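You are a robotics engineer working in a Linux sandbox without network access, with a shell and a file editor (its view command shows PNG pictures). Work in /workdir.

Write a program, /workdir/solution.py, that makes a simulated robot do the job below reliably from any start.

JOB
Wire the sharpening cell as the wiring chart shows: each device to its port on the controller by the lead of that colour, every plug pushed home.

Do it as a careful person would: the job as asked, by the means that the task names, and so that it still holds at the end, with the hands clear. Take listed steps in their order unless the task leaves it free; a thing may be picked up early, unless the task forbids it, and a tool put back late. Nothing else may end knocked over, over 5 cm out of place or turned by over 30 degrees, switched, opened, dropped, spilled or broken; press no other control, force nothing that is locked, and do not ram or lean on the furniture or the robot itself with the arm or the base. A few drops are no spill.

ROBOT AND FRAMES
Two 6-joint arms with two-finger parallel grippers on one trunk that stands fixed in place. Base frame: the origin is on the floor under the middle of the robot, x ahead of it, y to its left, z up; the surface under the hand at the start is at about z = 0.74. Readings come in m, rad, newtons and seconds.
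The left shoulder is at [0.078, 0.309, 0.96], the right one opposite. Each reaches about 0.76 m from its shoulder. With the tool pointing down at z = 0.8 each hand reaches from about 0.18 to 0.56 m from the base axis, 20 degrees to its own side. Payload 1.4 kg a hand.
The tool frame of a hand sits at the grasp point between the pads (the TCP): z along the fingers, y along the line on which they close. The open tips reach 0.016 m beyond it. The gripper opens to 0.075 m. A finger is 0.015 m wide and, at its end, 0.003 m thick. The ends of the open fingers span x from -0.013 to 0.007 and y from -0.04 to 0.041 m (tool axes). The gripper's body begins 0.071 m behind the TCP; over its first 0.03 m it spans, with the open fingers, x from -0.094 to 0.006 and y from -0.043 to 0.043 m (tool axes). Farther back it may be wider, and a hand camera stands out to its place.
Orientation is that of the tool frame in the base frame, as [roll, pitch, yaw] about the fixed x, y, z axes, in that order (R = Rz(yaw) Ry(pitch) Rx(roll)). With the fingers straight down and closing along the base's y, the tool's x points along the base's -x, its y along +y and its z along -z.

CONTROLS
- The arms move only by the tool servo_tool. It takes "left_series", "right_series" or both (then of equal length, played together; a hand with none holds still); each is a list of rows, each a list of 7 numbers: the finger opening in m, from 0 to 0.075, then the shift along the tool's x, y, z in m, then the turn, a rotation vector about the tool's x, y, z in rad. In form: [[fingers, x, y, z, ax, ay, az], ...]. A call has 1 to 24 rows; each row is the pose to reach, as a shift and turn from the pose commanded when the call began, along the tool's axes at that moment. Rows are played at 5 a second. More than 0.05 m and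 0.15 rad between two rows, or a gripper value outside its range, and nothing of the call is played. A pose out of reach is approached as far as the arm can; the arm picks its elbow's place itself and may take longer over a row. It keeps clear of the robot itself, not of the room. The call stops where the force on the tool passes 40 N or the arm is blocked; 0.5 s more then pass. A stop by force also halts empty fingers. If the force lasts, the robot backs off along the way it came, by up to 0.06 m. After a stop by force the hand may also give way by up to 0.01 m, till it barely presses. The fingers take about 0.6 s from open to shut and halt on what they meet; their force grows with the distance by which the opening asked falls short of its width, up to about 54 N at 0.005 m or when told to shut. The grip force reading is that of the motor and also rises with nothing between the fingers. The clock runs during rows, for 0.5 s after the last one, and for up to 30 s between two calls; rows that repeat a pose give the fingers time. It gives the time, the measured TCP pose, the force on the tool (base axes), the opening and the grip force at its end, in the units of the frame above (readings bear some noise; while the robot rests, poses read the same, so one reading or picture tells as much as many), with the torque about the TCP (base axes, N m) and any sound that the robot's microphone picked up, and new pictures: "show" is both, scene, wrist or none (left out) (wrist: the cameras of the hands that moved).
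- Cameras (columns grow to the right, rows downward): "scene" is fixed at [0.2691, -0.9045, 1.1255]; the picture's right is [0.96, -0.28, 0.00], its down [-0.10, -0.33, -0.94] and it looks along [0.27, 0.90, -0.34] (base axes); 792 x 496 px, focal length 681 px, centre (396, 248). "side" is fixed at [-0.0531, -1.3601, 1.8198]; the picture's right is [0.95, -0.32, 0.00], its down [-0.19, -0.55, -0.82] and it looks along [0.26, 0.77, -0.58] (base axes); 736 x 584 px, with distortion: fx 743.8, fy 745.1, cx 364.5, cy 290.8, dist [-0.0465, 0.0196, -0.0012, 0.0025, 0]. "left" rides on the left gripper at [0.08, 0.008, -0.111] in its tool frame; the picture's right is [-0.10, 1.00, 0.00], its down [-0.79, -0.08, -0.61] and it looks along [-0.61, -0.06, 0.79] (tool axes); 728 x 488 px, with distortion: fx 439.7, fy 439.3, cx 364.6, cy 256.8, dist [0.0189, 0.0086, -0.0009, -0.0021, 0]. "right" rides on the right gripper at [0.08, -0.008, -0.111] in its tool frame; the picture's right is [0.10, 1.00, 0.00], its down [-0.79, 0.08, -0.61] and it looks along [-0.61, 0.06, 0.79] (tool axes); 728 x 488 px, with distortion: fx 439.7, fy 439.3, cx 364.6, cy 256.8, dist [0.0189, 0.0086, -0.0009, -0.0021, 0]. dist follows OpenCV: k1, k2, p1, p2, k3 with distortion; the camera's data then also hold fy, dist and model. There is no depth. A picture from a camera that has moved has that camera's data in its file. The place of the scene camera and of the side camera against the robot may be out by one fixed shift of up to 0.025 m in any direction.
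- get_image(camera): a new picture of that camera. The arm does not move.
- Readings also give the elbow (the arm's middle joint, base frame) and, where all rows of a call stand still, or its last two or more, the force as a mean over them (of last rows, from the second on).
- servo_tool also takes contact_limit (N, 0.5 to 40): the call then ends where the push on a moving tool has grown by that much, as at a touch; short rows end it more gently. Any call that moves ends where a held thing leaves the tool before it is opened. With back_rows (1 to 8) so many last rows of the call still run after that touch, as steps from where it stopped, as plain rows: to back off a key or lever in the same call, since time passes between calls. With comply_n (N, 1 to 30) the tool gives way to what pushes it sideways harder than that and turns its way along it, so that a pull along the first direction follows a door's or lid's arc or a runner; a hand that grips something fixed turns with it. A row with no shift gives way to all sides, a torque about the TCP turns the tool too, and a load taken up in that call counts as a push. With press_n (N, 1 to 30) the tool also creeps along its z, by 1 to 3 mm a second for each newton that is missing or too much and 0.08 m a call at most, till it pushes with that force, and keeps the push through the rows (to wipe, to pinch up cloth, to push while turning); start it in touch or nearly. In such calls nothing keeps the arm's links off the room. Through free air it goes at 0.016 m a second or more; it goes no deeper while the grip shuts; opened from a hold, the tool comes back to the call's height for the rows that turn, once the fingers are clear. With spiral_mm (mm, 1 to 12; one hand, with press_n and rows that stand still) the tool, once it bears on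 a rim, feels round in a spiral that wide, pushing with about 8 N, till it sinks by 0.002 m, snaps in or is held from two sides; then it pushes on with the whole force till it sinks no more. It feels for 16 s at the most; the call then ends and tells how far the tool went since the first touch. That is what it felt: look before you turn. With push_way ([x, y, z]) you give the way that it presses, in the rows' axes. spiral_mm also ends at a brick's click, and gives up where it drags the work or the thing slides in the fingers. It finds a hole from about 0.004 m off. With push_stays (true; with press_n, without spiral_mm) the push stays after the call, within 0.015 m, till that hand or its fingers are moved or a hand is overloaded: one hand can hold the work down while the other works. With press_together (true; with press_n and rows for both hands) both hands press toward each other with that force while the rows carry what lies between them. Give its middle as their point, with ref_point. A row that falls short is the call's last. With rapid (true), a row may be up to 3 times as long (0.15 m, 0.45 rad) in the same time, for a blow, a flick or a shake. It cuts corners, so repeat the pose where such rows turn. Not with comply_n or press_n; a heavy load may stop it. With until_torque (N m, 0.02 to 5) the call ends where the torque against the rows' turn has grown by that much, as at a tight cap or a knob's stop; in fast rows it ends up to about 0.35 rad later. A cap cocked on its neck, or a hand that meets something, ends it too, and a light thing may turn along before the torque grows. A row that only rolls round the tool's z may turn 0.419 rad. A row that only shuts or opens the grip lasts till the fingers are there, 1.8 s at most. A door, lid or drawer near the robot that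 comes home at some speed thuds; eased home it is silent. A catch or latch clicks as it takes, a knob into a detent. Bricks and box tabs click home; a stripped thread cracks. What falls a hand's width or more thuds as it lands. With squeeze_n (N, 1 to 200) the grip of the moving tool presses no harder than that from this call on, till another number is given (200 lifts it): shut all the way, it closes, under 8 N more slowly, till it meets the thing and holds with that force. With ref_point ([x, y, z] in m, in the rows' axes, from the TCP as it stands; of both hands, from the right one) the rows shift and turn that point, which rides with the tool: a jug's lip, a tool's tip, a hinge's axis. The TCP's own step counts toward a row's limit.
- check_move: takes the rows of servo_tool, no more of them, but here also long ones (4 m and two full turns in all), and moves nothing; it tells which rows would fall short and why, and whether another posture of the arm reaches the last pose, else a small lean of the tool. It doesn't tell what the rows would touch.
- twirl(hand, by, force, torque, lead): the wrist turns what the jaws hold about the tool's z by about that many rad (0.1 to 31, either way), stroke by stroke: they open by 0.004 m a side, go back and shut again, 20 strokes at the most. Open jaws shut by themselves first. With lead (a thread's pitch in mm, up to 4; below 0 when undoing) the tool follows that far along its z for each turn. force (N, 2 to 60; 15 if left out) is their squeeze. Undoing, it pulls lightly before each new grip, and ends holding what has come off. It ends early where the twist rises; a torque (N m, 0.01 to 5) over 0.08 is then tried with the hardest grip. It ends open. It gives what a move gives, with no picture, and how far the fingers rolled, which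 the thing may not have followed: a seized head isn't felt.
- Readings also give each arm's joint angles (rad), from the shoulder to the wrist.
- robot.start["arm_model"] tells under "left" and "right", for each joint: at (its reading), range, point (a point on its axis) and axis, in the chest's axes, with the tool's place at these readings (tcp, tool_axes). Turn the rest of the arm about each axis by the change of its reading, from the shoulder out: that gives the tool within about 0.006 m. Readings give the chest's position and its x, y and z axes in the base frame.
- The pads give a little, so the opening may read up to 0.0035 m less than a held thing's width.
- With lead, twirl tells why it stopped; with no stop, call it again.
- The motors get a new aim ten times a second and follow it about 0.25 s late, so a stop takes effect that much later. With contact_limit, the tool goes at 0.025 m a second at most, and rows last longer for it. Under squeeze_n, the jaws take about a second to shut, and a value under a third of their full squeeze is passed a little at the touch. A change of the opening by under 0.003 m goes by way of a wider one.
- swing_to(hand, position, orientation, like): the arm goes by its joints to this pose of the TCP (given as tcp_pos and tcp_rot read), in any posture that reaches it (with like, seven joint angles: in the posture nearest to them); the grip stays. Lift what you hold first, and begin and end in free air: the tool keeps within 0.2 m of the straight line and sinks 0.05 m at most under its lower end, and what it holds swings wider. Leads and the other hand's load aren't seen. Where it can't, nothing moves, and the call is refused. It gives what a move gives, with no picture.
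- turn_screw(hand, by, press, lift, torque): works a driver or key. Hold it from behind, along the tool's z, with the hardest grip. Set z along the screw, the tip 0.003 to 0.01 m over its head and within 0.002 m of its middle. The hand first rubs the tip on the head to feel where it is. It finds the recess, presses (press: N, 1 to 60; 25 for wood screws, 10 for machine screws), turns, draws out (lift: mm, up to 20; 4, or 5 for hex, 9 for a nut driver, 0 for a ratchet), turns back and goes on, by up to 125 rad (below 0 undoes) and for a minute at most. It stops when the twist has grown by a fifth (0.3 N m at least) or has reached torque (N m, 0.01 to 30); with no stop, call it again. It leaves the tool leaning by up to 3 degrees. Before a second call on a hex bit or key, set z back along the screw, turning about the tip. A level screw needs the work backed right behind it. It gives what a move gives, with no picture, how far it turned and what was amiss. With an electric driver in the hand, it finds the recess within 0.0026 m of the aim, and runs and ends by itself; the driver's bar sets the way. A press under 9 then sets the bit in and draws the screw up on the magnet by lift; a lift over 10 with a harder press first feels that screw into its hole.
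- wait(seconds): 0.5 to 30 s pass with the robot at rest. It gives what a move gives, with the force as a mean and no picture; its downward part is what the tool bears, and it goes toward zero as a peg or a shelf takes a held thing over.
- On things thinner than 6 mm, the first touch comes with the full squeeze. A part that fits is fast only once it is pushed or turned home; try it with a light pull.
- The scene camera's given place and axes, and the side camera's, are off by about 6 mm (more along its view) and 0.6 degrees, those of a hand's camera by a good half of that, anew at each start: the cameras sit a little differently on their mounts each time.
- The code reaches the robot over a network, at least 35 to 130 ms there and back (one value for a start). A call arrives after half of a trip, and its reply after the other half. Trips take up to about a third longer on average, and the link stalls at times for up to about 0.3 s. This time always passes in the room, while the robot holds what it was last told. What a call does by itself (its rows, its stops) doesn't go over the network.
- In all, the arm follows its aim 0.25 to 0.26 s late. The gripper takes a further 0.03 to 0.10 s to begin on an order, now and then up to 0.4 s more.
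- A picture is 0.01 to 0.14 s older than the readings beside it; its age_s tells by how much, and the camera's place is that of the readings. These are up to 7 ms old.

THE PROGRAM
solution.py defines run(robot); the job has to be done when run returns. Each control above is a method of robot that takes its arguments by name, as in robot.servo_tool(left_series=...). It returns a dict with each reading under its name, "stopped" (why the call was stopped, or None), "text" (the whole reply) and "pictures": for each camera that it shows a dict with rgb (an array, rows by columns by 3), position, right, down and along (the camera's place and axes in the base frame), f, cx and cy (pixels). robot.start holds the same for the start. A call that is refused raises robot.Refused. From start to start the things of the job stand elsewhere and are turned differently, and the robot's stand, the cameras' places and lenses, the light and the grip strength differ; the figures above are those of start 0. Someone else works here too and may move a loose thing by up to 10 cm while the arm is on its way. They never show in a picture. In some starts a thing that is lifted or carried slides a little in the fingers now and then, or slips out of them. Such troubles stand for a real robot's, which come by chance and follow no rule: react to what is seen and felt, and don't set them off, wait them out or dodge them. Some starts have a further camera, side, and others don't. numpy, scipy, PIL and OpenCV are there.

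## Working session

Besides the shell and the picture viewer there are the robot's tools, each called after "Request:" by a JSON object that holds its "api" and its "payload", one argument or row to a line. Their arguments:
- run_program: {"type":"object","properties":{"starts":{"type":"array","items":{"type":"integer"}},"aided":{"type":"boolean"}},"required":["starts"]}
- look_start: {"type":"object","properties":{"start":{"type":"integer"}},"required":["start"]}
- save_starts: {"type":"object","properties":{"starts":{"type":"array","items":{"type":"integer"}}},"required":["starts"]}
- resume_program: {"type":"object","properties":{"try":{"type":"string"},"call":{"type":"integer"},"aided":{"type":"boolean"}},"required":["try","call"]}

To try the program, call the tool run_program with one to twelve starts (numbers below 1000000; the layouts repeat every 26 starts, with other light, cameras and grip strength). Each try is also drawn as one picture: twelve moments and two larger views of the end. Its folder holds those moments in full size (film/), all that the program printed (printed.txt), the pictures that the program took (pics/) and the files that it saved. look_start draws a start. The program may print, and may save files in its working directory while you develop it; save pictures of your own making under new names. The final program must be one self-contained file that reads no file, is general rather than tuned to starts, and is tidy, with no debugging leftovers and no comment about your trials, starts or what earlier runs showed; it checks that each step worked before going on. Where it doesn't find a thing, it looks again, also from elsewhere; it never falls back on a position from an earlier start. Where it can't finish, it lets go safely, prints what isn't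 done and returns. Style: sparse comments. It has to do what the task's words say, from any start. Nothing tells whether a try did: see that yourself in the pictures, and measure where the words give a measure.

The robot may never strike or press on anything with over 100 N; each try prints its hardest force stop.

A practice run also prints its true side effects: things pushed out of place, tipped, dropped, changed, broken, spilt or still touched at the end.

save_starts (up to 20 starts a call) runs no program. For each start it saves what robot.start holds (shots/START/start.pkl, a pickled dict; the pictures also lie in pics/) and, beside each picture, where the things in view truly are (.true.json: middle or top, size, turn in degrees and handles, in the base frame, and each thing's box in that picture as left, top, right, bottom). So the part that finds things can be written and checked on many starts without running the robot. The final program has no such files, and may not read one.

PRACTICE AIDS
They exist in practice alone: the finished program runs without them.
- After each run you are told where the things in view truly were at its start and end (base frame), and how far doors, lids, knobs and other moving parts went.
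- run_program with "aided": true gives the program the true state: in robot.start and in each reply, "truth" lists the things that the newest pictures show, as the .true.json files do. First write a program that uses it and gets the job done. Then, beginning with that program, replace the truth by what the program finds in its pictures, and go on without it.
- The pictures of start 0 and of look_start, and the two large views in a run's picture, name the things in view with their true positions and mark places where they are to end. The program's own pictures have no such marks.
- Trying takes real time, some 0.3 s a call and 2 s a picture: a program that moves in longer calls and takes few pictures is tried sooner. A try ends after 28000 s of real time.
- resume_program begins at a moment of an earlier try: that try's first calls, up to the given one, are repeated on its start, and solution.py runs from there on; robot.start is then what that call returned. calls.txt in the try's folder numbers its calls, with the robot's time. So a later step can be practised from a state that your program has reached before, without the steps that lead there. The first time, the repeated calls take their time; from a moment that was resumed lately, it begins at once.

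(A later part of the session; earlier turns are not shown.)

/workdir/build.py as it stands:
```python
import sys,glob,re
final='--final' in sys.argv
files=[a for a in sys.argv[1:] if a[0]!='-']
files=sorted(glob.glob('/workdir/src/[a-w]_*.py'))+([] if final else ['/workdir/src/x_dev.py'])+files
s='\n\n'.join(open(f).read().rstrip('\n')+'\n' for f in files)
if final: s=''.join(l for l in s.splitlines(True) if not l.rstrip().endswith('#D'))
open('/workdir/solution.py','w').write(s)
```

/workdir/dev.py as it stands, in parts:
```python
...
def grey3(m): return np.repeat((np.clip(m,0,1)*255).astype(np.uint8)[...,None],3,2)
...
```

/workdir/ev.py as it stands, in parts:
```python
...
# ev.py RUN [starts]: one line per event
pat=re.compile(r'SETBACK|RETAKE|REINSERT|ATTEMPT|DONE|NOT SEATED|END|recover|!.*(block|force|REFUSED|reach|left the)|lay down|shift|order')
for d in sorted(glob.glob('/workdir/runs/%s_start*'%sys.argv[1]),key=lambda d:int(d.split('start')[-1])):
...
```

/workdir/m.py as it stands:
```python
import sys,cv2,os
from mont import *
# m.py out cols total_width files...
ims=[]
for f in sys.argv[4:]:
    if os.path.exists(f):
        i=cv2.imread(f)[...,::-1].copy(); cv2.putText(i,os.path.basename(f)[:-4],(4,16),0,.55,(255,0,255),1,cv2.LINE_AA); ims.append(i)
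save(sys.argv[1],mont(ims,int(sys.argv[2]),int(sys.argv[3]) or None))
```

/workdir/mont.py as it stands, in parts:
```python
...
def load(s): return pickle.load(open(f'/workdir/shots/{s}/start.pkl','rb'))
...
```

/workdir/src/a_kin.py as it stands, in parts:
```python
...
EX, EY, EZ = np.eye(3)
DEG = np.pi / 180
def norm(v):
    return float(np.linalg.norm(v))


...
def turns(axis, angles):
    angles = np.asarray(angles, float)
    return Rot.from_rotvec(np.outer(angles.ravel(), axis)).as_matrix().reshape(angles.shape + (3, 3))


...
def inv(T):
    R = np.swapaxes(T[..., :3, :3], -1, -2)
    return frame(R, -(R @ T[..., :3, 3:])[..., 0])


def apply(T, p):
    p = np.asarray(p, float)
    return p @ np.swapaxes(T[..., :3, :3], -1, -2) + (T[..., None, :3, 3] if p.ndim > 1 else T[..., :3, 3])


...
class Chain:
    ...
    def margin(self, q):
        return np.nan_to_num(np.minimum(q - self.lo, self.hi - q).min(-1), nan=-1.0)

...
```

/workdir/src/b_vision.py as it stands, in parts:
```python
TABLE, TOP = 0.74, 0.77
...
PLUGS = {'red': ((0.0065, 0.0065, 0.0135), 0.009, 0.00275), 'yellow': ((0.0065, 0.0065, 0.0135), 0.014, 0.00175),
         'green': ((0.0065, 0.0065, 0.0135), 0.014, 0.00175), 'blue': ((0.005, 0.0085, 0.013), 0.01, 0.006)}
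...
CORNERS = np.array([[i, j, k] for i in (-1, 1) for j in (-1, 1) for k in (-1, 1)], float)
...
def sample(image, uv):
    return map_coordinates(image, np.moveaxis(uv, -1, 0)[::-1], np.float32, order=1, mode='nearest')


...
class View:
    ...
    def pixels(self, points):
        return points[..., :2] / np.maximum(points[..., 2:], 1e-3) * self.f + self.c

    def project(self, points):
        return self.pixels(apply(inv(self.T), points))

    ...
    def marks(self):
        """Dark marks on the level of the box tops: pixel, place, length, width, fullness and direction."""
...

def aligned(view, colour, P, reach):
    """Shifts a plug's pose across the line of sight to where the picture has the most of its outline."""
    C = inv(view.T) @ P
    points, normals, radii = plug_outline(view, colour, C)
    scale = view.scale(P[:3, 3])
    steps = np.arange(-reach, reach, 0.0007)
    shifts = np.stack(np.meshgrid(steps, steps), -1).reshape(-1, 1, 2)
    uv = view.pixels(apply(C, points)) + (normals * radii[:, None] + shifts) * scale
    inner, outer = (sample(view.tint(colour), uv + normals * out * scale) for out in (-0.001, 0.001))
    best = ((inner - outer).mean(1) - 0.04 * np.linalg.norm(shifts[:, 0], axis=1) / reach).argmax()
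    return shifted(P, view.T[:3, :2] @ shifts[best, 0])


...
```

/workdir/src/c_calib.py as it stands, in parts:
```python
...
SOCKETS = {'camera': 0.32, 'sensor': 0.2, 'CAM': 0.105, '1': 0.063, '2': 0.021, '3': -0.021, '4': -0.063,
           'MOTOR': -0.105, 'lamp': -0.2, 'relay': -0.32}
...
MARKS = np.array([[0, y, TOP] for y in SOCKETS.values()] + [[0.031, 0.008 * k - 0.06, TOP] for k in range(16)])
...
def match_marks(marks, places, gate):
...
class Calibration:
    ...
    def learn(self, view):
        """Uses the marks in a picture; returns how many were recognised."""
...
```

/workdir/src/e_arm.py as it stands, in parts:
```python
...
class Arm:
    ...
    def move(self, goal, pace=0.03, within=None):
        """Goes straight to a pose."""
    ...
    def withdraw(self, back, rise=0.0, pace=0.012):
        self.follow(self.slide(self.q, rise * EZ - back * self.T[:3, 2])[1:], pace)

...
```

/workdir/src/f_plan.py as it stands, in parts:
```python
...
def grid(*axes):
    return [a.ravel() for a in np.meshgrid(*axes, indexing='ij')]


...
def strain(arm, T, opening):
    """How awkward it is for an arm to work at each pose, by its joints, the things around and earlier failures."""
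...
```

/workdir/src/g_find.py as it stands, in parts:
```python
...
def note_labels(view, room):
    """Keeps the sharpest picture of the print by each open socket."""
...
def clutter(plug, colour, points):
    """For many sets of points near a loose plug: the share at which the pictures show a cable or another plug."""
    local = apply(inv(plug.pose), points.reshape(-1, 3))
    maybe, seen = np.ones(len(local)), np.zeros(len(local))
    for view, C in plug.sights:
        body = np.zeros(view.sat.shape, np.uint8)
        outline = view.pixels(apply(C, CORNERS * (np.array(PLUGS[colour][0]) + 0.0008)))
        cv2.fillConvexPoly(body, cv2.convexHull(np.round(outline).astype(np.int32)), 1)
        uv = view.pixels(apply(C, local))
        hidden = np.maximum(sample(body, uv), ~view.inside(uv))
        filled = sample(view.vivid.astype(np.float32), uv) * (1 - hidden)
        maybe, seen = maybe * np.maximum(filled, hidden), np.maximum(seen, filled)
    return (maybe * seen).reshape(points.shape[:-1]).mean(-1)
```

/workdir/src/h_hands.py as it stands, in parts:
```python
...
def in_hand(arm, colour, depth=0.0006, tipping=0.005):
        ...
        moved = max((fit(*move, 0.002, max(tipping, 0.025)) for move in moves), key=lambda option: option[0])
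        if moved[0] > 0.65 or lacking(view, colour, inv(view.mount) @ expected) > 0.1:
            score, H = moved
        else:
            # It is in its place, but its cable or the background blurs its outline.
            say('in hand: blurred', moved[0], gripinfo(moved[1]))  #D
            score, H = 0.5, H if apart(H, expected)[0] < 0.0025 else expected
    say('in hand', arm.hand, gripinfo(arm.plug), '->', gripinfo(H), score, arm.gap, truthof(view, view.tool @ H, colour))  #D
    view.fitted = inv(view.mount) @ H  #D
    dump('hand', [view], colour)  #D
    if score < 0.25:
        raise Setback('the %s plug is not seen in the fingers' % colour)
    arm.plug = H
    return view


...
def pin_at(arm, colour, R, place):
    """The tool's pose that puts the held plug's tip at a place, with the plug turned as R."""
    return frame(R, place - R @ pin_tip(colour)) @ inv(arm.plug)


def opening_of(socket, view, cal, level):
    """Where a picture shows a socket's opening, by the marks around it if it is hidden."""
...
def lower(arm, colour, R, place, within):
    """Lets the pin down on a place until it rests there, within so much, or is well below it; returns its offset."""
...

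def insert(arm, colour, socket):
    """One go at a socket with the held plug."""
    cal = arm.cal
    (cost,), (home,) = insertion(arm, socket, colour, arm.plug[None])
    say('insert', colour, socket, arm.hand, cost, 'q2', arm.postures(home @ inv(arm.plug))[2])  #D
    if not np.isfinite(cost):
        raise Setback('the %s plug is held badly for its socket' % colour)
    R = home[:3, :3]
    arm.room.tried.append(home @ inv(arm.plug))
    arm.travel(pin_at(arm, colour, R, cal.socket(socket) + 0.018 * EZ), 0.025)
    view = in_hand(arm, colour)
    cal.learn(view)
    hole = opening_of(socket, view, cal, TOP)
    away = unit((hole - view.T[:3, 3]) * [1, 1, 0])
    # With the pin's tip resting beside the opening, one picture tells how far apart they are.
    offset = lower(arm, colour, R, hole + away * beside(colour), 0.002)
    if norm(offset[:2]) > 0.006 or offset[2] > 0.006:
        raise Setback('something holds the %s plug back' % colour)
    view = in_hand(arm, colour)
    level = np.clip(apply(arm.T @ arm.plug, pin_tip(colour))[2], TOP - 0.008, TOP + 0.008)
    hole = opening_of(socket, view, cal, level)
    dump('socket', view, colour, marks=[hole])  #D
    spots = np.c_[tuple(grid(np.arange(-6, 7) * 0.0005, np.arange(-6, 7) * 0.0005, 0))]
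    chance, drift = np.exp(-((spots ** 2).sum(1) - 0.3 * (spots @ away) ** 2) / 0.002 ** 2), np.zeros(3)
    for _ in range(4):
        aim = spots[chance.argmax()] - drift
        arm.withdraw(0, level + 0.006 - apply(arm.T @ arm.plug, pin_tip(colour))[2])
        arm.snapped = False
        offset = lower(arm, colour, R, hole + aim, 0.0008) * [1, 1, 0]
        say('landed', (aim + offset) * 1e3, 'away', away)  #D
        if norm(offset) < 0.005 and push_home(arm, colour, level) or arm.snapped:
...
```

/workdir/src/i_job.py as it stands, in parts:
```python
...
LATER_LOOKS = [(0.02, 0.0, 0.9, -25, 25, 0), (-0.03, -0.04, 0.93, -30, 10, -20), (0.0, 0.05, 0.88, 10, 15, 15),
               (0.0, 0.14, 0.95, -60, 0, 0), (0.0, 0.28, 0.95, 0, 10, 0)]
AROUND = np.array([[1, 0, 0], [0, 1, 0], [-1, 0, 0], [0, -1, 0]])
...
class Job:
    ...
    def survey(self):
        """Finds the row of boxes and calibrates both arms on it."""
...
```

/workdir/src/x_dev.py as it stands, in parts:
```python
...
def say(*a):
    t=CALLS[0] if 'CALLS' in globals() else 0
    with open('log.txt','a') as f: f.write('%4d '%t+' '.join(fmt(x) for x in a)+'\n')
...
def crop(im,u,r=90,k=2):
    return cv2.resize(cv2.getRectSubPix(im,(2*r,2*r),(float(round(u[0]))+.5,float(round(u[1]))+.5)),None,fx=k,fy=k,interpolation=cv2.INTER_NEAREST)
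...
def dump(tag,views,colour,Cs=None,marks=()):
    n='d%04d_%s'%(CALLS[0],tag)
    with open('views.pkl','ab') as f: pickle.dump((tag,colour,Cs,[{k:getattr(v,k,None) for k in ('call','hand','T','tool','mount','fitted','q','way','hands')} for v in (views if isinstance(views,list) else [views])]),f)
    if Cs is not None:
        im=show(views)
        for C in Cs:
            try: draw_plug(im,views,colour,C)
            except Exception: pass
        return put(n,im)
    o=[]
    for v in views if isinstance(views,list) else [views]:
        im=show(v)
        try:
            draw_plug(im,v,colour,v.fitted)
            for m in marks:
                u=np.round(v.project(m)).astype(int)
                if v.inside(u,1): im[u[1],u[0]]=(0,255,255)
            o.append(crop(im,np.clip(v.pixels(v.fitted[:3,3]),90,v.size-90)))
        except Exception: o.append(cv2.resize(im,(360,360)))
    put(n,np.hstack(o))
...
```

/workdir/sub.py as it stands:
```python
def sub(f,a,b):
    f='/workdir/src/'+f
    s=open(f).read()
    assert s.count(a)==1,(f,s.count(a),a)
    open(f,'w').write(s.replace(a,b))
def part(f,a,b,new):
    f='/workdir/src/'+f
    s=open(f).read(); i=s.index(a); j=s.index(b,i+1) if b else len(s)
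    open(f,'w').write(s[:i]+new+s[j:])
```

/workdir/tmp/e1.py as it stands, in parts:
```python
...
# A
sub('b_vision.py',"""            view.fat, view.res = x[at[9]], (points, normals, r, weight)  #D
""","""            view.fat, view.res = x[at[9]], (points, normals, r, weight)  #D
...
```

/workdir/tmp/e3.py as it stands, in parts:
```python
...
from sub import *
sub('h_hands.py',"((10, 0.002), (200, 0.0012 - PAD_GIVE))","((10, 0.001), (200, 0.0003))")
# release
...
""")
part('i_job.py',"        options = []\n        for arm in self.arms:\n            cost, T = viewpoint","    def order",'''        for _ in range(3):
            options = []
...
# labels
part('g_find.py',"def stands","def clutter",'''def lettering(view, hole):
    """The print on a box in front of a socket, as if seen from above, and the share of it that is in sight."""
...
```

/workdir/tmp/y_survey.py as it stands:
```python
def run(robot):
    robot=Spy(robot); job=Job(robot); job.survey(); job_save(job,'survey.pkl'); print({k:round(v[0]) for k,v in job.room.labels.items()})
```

Request:
{"api": "run_program", "payload": {
  "starts": [20,24],
  "aided": true
}}

```text
start 20: the program crashed; ended at 8 s after 4 calls; force stops 0; side effects: none; picture: runs/035_start20/film.png
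truly, at the start (base frame, m): blue lead middle [0.689, 0.32, 0.742]; blue plug middle [0.611, 0.417, 0.745], turned -107.0 degrees; blue plug middle [0.57, 0.284, 0.745], turned -107.0 degrees; yellow lead middle [0.694, 0.078, 0.743]; yellow plug middle [0.57, 0.084, 0.746], turned -61.0 degrees; yellow plug middle [0.638, -0.038, 0.746], turned -61.0 degrees; green lead middle [0.708, -0.07, 0.744]; green plug middle [0.599, 0.015, 0.746], turned -67.0 degrees; green plug middle [0.653, -0.114, 0.746], turned -67.0 degrees; red lead middle [0.653, -0.328, 0.743]; red plug middle [0.562, -0.244, 0.746], turned -98.0 degrees; red plug middle [0.542, -0.382, 0.746], turned -98.0 degrees
truly, at the end (base frame, m): blue lead middle [0.689, 0.32, 0.742]; blue plug middle [0.611, 0.417, 0.745], turned -107.0 degrees; blue plug middle [0.57, 0.284, 0.745], turned -107.0 degrees; yellow lead middle [0.694, 0.078, 0.743]; yellow plug middle [0.57, 0.084, 0.746], turned -61.0 degrees; yellow plug middle [0.638, -0.038, 0.746], turned -61.0 degrees; green lead middle [0.708, -0.07, 0.744]; green plug middle [0.599, 0.015, 0.746], turned -67.0 degrees; green plug middle [0.653, -0.114, 0.746], turned -67.0 degrees; red lead middle [0.653, -0.328, 0.743]; red plug middle [0.562, -0.244, 0.746], turned -98.0 degrees; red plug middle [0.542, -0.382, 0.746], turned -98.0 degrees; door lever middle [0.139, 0.672, 1.021], turned to -0.0 degrees (shut 0.0, open 40.0)
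truly, parts that move: door lever turns from 0 (shut) to 40 (open) degrees: -0 at the start, -0 to -0 on the way, -0 at the end
Traceback (most recent call last):
  File "solution.py", line 2294, in run
    robot=Spy(robot); job=Job(robot); job.survey(); job_save(job,'survey.pkl'); print({k:round(v[0]) for k,v in job.room.labels.items()})
                                      ~~~~~~~~~~^^
  File "solution.py", line 1972, in survey
    if not any(self.study(arm, frame(R, [x, y * arm.side, 0.97])) for x, y in FIRST_LOOKS):
           ~~~^^^^^^^^^^^^^^^^^^^^^^^^^^^^^^^^^^^^^^^^^^^^^^^^^^^^^^^^^^^^^^^^^^^^^^^^^^^^
  File "solution.py", line 1972, in <genexpr>
    if not any(self.study(arm, frame(R, [x, y * arm.side, 0.97])) for x, y in FIRST_LOOKS):
               ~~~~~~~~~~^^^^^^^^^^^^^^^^^^^^^^^^^^^^^^^^^^^^^^^^
  File "solution.py", line 1962, in study
    note_labels(view, self.room)
    ~~~~~~~~~~~^^^^^^^^^^^^^^^^^
  File "solution.py", line 1523, in note_labels
    for i, j in match_marks(marks, apply(room.cal.row, MARKS[:len(SOCKETS)]), 0.004):
                ~~~~~~~~~~~^^^^^^^^^^^^^^^^^^^^^^^^^^^^^^^^^^^^^^^^^^^^^^^^^^^^^^^^^
  File "solution.py", line 456, in match_marks
    d = np.linalg.norm(places[:, None, :2] - marks[None, :, 2:4], axis=2) + ~mark_kinds(marks)
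        ~~~~~~~~~~~~~~~~~~~~~~~~~~~~~~~~~~~~~~~~~~~~~~~~~~~~~~~~~~~~~~~~~~^~~~~~~~~~~~~~~~~~~~
ValueError: operands could not be broadcast together with shapes (10,121) (26,121)

start 24: the program crashed; ended at 8 s after 4 calls; force stops 0; side effects: none; picture: runs/035_start24/film.png
truly, at the start (base frame, m): blue lead middle [0.709, 0.313, 0.742]; blue plug middle [0.617, 0.396, 0.745], turned -98.0 degrees; blue plug middle [0.598, 0.257, 0.745], turned -98.0 degrees; yellow lead middle [0.69, 0.06, 0.744]; yellow plug middle [0.572, 0.068, 0.746], turned -65.0 degrees; yellow plug middle [0.631, -0.059, 0.746], turned -65.0 degrees; green lead middle [0.689, -0.077, 0.743]; green plug middle [0.585, -0.001, 0.746], turned -89.0 degrees; green plug middle [0.587, -0.141, 0.746], turned -89.0 degrees; red lead middle [0.667, -0.204, 0.743]; red plug middle [0.535, -0.181, 0.746], turned -58.0 degrees; red plug middle [0.608, -0.301, 0.746], turned -58.0 degrees
truly, at the end (base frame, m): blue lead middle [0.709, 0.313, 0.742]; blue plug middle [0.617, 0.396, 0.745], turned -98.0 degrees; blue plug middle [0.598, 0.257, 0.745], turned -98.0 degrees; yellow lead middle [0.69, 0.06, 0.744]; yellow plug middle [0.572, 0.068, 0.746], turned -65.0 degrees; yellow plug middle [0.631, -0.059, 0.746], turned -65.0 degrees; green lead middle [0.689, -0.077, 0.743]; green plug middle [0.585, -0.001, 0.746], turned -89.0 degrees; green plug middle [0.587, -0.141, 0.746], turned -89.0 degrees; red lead middle [0.667, -0.204, 0.743]; red plug middle [0.535, -0.181, 0.746], turned -58.0 degrees; red plug middle [0.608, -0.301, 0.746], turned -58.0 degrees
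Traceback (most recent call last):
  File "solution.py", line 2294, in run
    robot=Spy(robot); job=Job(robot); job.survey(); job_save(job,'survey.pkl'); print({k:round(v[0]) for k,v in job.room.labels.items()})
                                      ~~~~~~~~~~^^
  File "solution.py", line 1972, in survey
    if not any(self.study(arm, frame(R, [x, y * arm.side, 0.97])) for x, y in FIRST_LOOKS):
           ~~~^^^^^^^^^^^^^^^^^^^^^^^^^^^^^^^^^^^^^^^^^^^^^^^^^^^^^^^^^^^^^^^^^^^^^^^^^^^^
  File "solution.py", line 1972, in <genexpr>
    if not any(self.study(arm, frame(R, [x, y * arm.side, 0.97])) for x, y in FIRST_LOOKS):
               ~~~~~~~~~~^^^^^^^^^^^^^^^^^^^^^^^^^^^^^^^^^^^^^^^^
  File "solution.py", line 1962, in study
    note_labels(view, self.room)
    ~~~~~~~~~~~^^^^^^^^^^^^^^^^^
  File "solution.py", line 1523, in note_labels
    for i, j in match_marks(marks, apply(room.cal.row, MARKS[:len(SOCKETS)]), 0.004):
                ~~~~~~~~~~~^^^^^^^^^^^^^^^^^^^^^^^^^^^^^^^^^^^^^^^^^^^^^^^^^^^^^^^^^
  File "solution.py", line 456, in match_marks
    d = np.linalg.norm(places[:, None, :2] - marks[None, :, 2:4], axis=2) + ~mark_kinds(marks)
        ~~~~~~~~~~~~~~~~~~~~~~~~~~~~~~~~~~~~~~~~~~~~~~~~~~~~~~~~~~~~~~~~~~^~~~~~~~~~~~~~~~~~~~
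ValueError: operands could not be broadcast together with shapes (10,142) (26,142)
```

```bash
cd /workdir && python3 - <<'EOF'
from sub import *
sub('g_find.py',"""    for i, j in match_marks(marks, apply(room.cal.row, MARKS[:len(SOCKETS)]), 0.004):
""","""    pairs = match_marks(marks, apply(room.cal.row, MARKS), 0.004)
    for i, j in pairs[pairs[:, 0] < len(SOCKETS)]:
""")
EOF
python3 build.py tmp/y_survey.py
```

```text
(no output)
```

Request:
{"api": "run_program", "payload": {
  "starts": [20],
  "aided": true
}}

```text
start 20: the program ran to its end; ended at 58 s after 28 calls; force stops 0; side effects: none; picture: runs/036_start20/film.png
truly, at the start (base frame, m): blue lead middle [0.689, 0.32, 0.742]; blue plug middle [0.611, 0.417, 0.745], turned -107.0 degrees; blue plug middle [0.57, 0.284, 0.745], turned -107.0 degrees; yellow lead middle [0.694, 0.078, 0.743]; yellow plug middle [0.57, 0.084, 0.746], turned -61.0 degrees; yellow plug middle [0.638, -0.038, 0.746], turned -61.0 degrees; green lead middle [0.708, -0.07, 0.744]; green plug middle [0.599, 0.015, 0.746], turned -67.0 degrees; green plug middle [0.653, -0.114, 0.746], turned -67.0 degrees; red lead middle [0.653, -0.328, 0.743]; red plug middle [0.562, -0.244, 0.746], turned -98.0 degrees; red plug middle [0.542, -0.382, 0.746], turned -98.0 degrees
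truly, at the end (base frame, m): blue lead middle [0.689, 0.32, 0.742]; blue plug middle [0.611, 0.417, 0.745], turned -107.0 degrees; blue plug middle [0.57, 0.284, 0.745], turned -107.0 degrees; yellow lead middle [0.694, 0.078, 0.743]; yellow plug middle [0.57, 0.084, 0.746], turned -61.0 degrees; yellow plug middle [0.638, -0.038, 0.746], turned -61.0 degrees; green lead middle [0.708, -0.07, 0.744]; green plug middle [0.599, 0.015, 0.746], turned -67.0 degrees; green plug middle [0.653, -0.114, 0.746], turned -67.0 degrees; red lead middle [0.653, -0.328, 0.743]; red plug middle [0.562, -0.244, 0.746], turned -98.0 degrees; red plug middle [0.542, -0.382, 0.746], turned -98.0 degrees; door lever middle [0.139, 0.672, 1.021], turned to -0.0 degrees (shut 0.0, open 40.0)
truly, parts that move: door lever turns from 0 (shut) to 40 (open) degrees: -0 at the start, -0 to -0 on the way, -0 at the end
{'sensor': 822, 'CAM': 1456, '1': 1802, '2': 1937, '3': 1990, '4': 1459, 'MOTOR': 1373, 'lamp': 877, 'relay': 590}
```

```bash
cd /workdir && cat > tmp/t24.py <<'EOF'
from dev import *
S=pickle.load(open('runs/036_start20/survey.pkl','rb')); L=S['room']['labels']
ims=[np.pad(grey3(v[1]*1.3),((2,2),(2,2),(0,0)),constant_values=120) for v in L.values()]
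ims+=[0*ims[0]]*(10-len(ims))
cv2.imwrite('tmp/a.png',np.vstack([np.hstack(ims[:5]),np.hstack(ims[5:])]))
EOF
PYTHONPATH=$PYTHONPATH:. python3 tmp/t24.py; ls runs/036_start20/*.jpg | wc -l; python3 m.py tmp/b.png 3 1020 $(ls runs/036_start20/*survey.jpg | tail -3);  python3 -c "
import cv2,numpy as np
a,b=cv2.imread('tmp/a.png'),cv2.imread('tmp/b.png'); w=max(a.shape[1],b.shape[1]); cv2.imwrite('tmp/m.png',np.vstack([np.pad(x,((0,0),(0,w-x.shape[1]),(0,0))) for x in (a,b)]))"
```

```text
12
```

View /workdir/tmp/m.png

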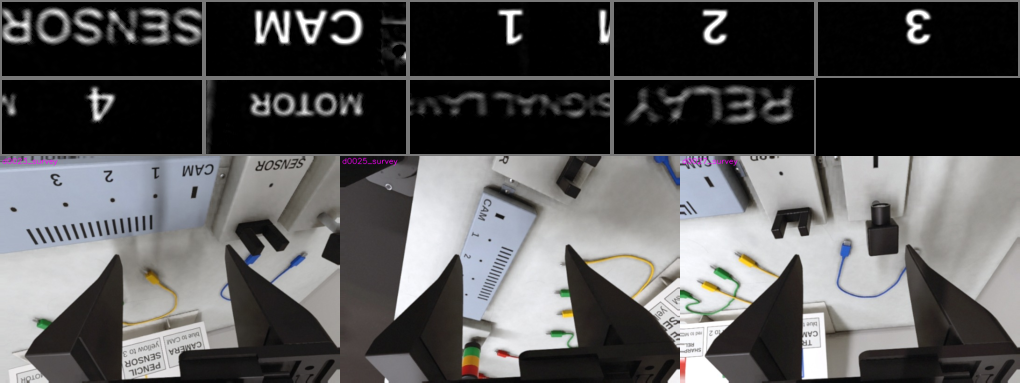

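```bash
cd /workdir && cat > tmp/e4.py <<'EOF'
import sys; sys.path.insert(0,'/workdir')
from sub import *
sub('i_job.py',"(0.0, 0.28, 0.95, 0, 10, 0)","(-0.03, 0.28, 0.94, 0, 10, 0)")
sub('h_hands.py',"def insert(arm",'''def cable_by(view, colour, hole):
    """The direction in which a picture with the held plug shows a cable lying on the seat round a hole, or None."""
    steps = np.arange(-0.011, 0.011, 0.0005)
    spots = np.c_[tuple(grid(steps, steps, 0.0017))]
    others = view.vivid & (silhouette(view, colour, view.fitted, 0.002) == 0)
    near = spots[sample(others.astype(np.float32), view.project(hole + spots)) > 0.5, :2]
    if len(near): say('cable by', len(near), np.sort(np.linalg.norm(near, axis=1))[:12:11] * 1e3)  #D
    if len(near) < 100 or (np.linalg.norm(near, axis=1) < PLUGS[colour][0][1]).sum() < 12:
        return None
    normal = np.linalg.eigh(np.cov(near.T))[1][:, 0]
    return np.r_[normal * np.copysign(1, near.mean(0) @ normal), 0]


def rake(arm, colour, R, hole, way):
    """Pushes a cable away from a socket with the held plug's pin."""
    start = hole + 0.007 * (np.cross(EZ, way) - way)
    turn, length = grid(np.arange(-1, 2) * 40 * DEG, (0.025, 0.035, 0.045))
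    ends = pin_at(arm, colour, R, start + turns(EZ, turn) @ way * length[:, None] - 0.001 * EZ)
    cost = strain(arm, ends, arm.gap)[0] - 100 * length * np.cos(turn)
    say('RAKE', way, cost.min(), length[cost.argmin()])  #D
    if np.isfinite(cost.min()):
        arm.withdraw(0, 0.012)
        arm.move(pin_at(arm, colour, R, start + 0.012 * EZ), 0.01)
        lower(arm, colour, R, start, 0.003)
        arm.move(ends[cost.argmin()], 0.004)
        arm.withdraw(0, 0.015)
        arm.move(pin_at(arm, colour, R, hole + 0.012 * EZ), 0.01)


def insert(arm''')
sub('h_hands.py',"""    spots = np.c_[tuple(grid(np.arange(-6""","""    way = cable_by(view, colour, hole)
    if way is not None:
        rake(arm, colour, R, hole, way)
    spots = np.c_[tuple(grid(np.arange(-6""")
sub('h_hands.py',"""    view.fitted = inv(view.mount) @ H  #D
""","""    view.fitted = inv(view.mount) @ H
""")
sub('h_hands.py',"""    cal.learn(view)
    hole = opening_of(socket, view, cal, TOP)""","""    if cal.learn(view):
        note_labels(view, arm.room)
    hole = opening_of(socket, view, cal, TOP)""")
sub('b_vision.py',"def aligned(view",'''def silhouette(view, colour, C, margin):
    """A mask of the body of a plug at C in the camera, widened by a margin."""
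    outline = view.pixels(apply(C, CORNERS * (np.array(PLUGS[colour][0]) + margin)))
    return cv2.fillConvexPoly(np.zeros(view.sat.shape, np.uint8), cv2.convexHull(np.round(outline).astype(np.int32)), 1)


def aligned(view''')
part('g_find.py',"        body = np.zeros(view.sat.shape","        uv = view.pixels(apply(C, local))","")
sub('g_find.py',"sample(body, uv)","sample(silhouette(view, colour, C, 0.0008), uv)")
sub('x_dev.py',"o.append(crop(im,np.clip(v.pixels(v.fitted[:3,3]),90,v.size-90)))","o.append(crop(im,np.clip(v.project(marks[0])+[0,30] if len(marks) else v.pixels(v.fitted[:3,3]),90,v.size-90)))")
EOF
python3 tmp/e4.py; sed -i 's/SETBACK|RETAKE|/SETBACK|RAKE|FOLD|RETAKE|/' ev.py; python3 build.py && python3 lint.py | grep -v "in top"; for a in "16 500 690" "17 165 190" "22 540 556" "24 890 1005"; do set -- $a; echo == $1; python3 l.py 034_start$1 $2 $3 'settle|fit |again|low |lower|hole|squeeze|aim |find|shut|touch|option' | sed 's/TRUE.*//; s/\[phi [^]]*\] ->//' | cut -c1-140; done
```

```text
unused LOG
unused NUM
unused job_load
== 16
 506 in hand left  [phi -55.0 psi -90 s -7.9 off 0.0 y -0.3] 0.88 0.0089 
 506 meet left 3.86 (0.435 0.219 0.932) (0.816 -0.574 0.073) [phi -105.0 psi 180 s 11.0 off -0.0 y 0.0] q2 1.97 1.49
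 509 in hand left  [phi -55.0 psi -90 s -7.8 off -0.0 y -0.3] 0.88 0.0088 
 513 take (4.2 2.6 -0.7) 0.73 0.44 0.01639 
 515 take (1.2 -0.7 -1.5) 2.20 0.47 0.01667 
 517 at (0.218 0.171 0.332) giver moved 0.08958 load (0.000 0.000 0.033 0.000 0.000 0.000)
 524 in hand right  [phi -105.2 psi -180 s 12.3 off 3.3 y 0.0] 0.94 0.0156 
 524 meet right 6.53 (0.423 0.111 0.928) (0.398 -0.695 -0.599) [phi 40.0 psi -90 s -5.0 off 0.0 y 0.0] q2 1.28 2.74
 526 in hand right  [phi -105.1 psi -179 s 12.5 off 3.7 y -0.3] 0.95 0.0156 
 530 take (1.0 4.9 -1.3) 2.15 0.79 0 
 533 take (0.723 -0.435 0.332) 0.78 0.81 0 
 535 at (0.5 -0.5 1.0) giver moved 0.72 load (0.000 0.000 0.000 0.000 0.000 0.000)
 543 in hand left  [phi 41.3 psi -90 s -8.3 off -0.9 y -0.7] 0.78 0.0094 
 543 insert blue camera left 2.77 q2 2.61
 546 in hand: slid? 0.46 [phi 41.4 psi -91 s -7.7 off -0.9 y 1.1]
 546 in hand left  [phi 75.7 psi -90 s -9.0 off 0.2 y -0.1] 0.65 0.0092 
 546 ATTEMPT failed the left arm cannot reach a pose
 548 in hand: slid? 0.38 [phi 75.7 psi -90 s -16.1 off 2.2 y 0.7]
 548 in hand left  [phi 98.6 psi -90 s -11.6 off 3.0 y 0.6] 0.73 0.0092 
 548 meet left 4.66 (0.429 0.255 0.947) (-0.871 0.485 -0.083) [phi -105.0 psi 180 s 11.0 off -0.0 y 0.0] q2 1.42 1.49
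 550 in hand left  [phi 98.6 psi -90 s -11.3 off 3.0 y 0.3] 0.91 0.009 
 555 take (3.0 10.3 -1.0) 50.92 0.56 0.21 
 555 RETAKE the right arm cannot reach a pose
 560 in hand left  [phi 98.6 psi -90 s -10.5 off 2.6 y 0.5] 0.79 0.009 
 560 meet left 5.23 (0.385 0.231 0.926) (-0.805 -0.305 0.508) [phi -165.0 psi 0 s 11.0 off -0.0 y 0.0] q2 1.63 1.35
 562 in hand left  [phi 98.6 psi -90 s -10.5 off 2.9 y 0.3] 0.92 0.0091 
 569 take (0.7 -13.0 6.0) 22.45 0.29 0.30 
 569 RETAKE the other hand does not make out the blue plug
 574 in hand: slid? 0.94 [phi 98.6 psi -90 s -13.0 off 5.0 y -0.3]
 574 in hand left  [phi 98.5 psi -90 s -14.1 off 3.9 y -0.2] 0.94 0.0092 
 574 meet left 7.41 (0.485 0.231 0.933) (-0.073 -0.736 0.673) [phi -120.0 psi 0 s 11.0 off 0.0 y 0.0] q2 1.43 1.37
 576 in hand left  [phi 98.5 psi -89 s -13.0 off 3.3 y 0.2] 0.94 0.0091 
 580 take (8.9 -9.9 6.3) 30.47 0.46 0.28 
 580 RETAKE the other hand does not make out the blue plug
 585 in hand left  [phi 98.5 psi -89 s -13.8 off 4.1 y -0.3] 0.95 0.0095 
 585 SETBACK blue the hands cannot pass the blue plug
 585 lay down (0.546 0.091 0.770) 0.75
 589    ! servo_tool None {'left hand out of reach': "row 1 (row 1: the arm can't take that pose from this posture; short by 0.0 m and 0.052
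 600 plan blue camera 14.23 (0.520 0.093 0.749) (-0.993 0.116 0.000) right front
 616 in hand right  [phi 110.8 psi 90 s 9.8 off 5.3 y 0.7] 0.78 0.0091 
 616 meet right 8.95 (0.378 0.149 0.937) (-0.493 -0.759 -0.426) [phi 25.0 psi 0 s -7.0 off -0.0 y 0.0] q2 1.34 1.66
 619 in hand right  [phi 110.8 psi 90 s 10.1 off 4.7 y 0.8] 0.78 0.0091 
 622 take (5.9 -5.6 5.0) 14.15 0.52 0.07447 
 624 take (2.2 -0.7 -3.1) 8.21 0.49 0.02174 
 631 at (-0.5 -3.3 3.7) giver moved 4.59 load (0.0 0.0 0.0 0.0 -11.0 0.0)
 631 RETAKE the hands did not meet to pass the blue plug
 635 in hand: slid? 0.60 [phi 110.8 psi 90 s 9.9 off 4.9 y 0.7]
 635 in hand right  [phi 111.1 psi 90 s -0.8 off 3.9 y 0.7] 0.86 0.009 
 635 SETBACK blue the hands cannot pass the blue plug
 635 lay down (0.546 0.091 0.768) 1.87
 649 plan blue camera 17.08 (0.521 0.086 0.748) (-0.998 -0.055 0.000) right front
 670 in hand: slid? 0.50 [phi 125.4 psi -155 s 10.0 off 3.1 y 1.2]
 670 in hand right  [phi 126.8 psi -155 s 2.2 off 0.3 y 0.7] 0.55 0.0182 
 670 SETBACK blue the hands cannot pass the blue plug
 670 lay down (0.546 0.091 0.758) 2.02
 688 shift blue (0.534 0.076 0.740) 450 334 0.61
== 17
 172 plan blue camera 27.17 (0.534 0.142 0.745) (0.584 -0.811 0.000) left front
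 189 in hand left  [phi -74.8 psi 0 s 12.8 off -3.8 y 0.2] 0.88 0.0158 
 189 SETBACK blue the hands cannot pass the blue plug
 189 lay down (0.550 0.132 0.765) 1.72
== 22
 545 plan blue camera 27.68 (0.505 0.262 0.747) (-0.200 0.980 0.000) left front
 556 in hand left  [phi 107.1 psi -0 s 10.4 off 6.6 y 0.5] 0.84 0.0158 
 556 SETBACK blue the hands cannot pass the blue plug
 556 lay down (0.538 0.091 0.764) 0.51
== 24
 895 plan red relay 29.05 (0.507 -0.156 0.747) (0.166 -0.986 0.000) right front
 908 in hand: slid? 0.95 [phi -106.3 psi 0 s 15.8 off -1.8 y 0.8]
 908 in hand right  [phi -106.7 psi 0 s 15.9 off -1.3 y 0.8] 0.95 0.0116 
 908 SETBACK red the hands cannot pass the red plug
 908 lay down (0.545 -0.195 0.758) 1.52
 924 plan red relay 12.95 (0.541 -0.176 0.748) (0.266 -0.964 0.000) right rear
 938 in hand right  [phi 66.0 psi 135 s -6.1 off -0.1 y 0.1] 0.87 0.0166 
 938 meet right 3.27 (0.457 -0.198 0.945) (0.220 0.974 -0.053) [phi -105.0 psi 0 s 11.5 off 0.0 y 0.0] q2 2.13 1.77
 942 in hand right  [phi 66.0 psi 135 s -5.9 off -0.3 y 0.1] 0.64 0.0163 
 946 take (-1.0 2.0 -0.6) 0.90 0.55 0.05109 
 948 take (0.1 -1.4 0.9) 0.57 0.55 0.05185 
 956 at (3.0 -1.8 5.1) giver moved 5.11 load (-0.012 0.000 0.000 0.000 0.000 0.000)
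 956 RETAKE the hands did not meet to pass the red plug
 961 in hand right  [phi 66.0 psi 135 s -6.0 off -0.4 y 0.3] 0.76 0.0163 
 961 meet right 3.16 (0.403 -0.153 0.931) (-0.776 -0.356 -0.521) [phi -105.0 psi -90 s 11.5 off 0.0 y 0.0] q2 1.38 1.30
 964 in hand right  [phi 66.0 psi 135 s -6.1 off -0.5 y 0.3] 0.78 0.0163 
 968 take (4.9 -1.8 2.7) 0.88 0.51 0.06767 
 971 take (0.484 0.011 -0.605) 1.09 0.56 0.08696 
 972 at (-0.299 -0.055 -0.090) giver moved 0.12 load (0.000 0.000 0.000 0.000 0.000 0.000)
 975 RETAKE the fingers caught more than the red plug
 980 in hand right  [phi 66.0 psi 135 s -6.1 off -0.6 y 0.2] 0.69 0.0162 
 980 meet right 2.70 (0.490 -0.169 0.937) (-0.746 0.655 0.118) [phi -135.0 psi 180 s 11.5 off -0.0 y 0.0] q2 1.31 1.71
 982 in hand right  [phi 66.0 psi 135 s -6.1 off -0.6 y 0.1] 0.82 0.0165 
 986 take (4.5 -1.0 1.6) 5.72 0.72 0.07031 
 989 take (0.244 0.416 0.065) 9.42 0.74 0.12 
 995 at (0.287 -0.324 0.616) giver moved 0.49 load (0.000 0.000 0.000 0.000 0.000 0.000)
 997 RETAKE the fingers caught more than the red plug
1002 in hand right  [phi 66.0 psi 135 s -6.2 off -0.5 y 0.3] 0.70 0.0158 
1002 SETBACK red the hands cannot pass the red plug
1002 lay down (0.545 -0.195 0.760) 1.61
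```

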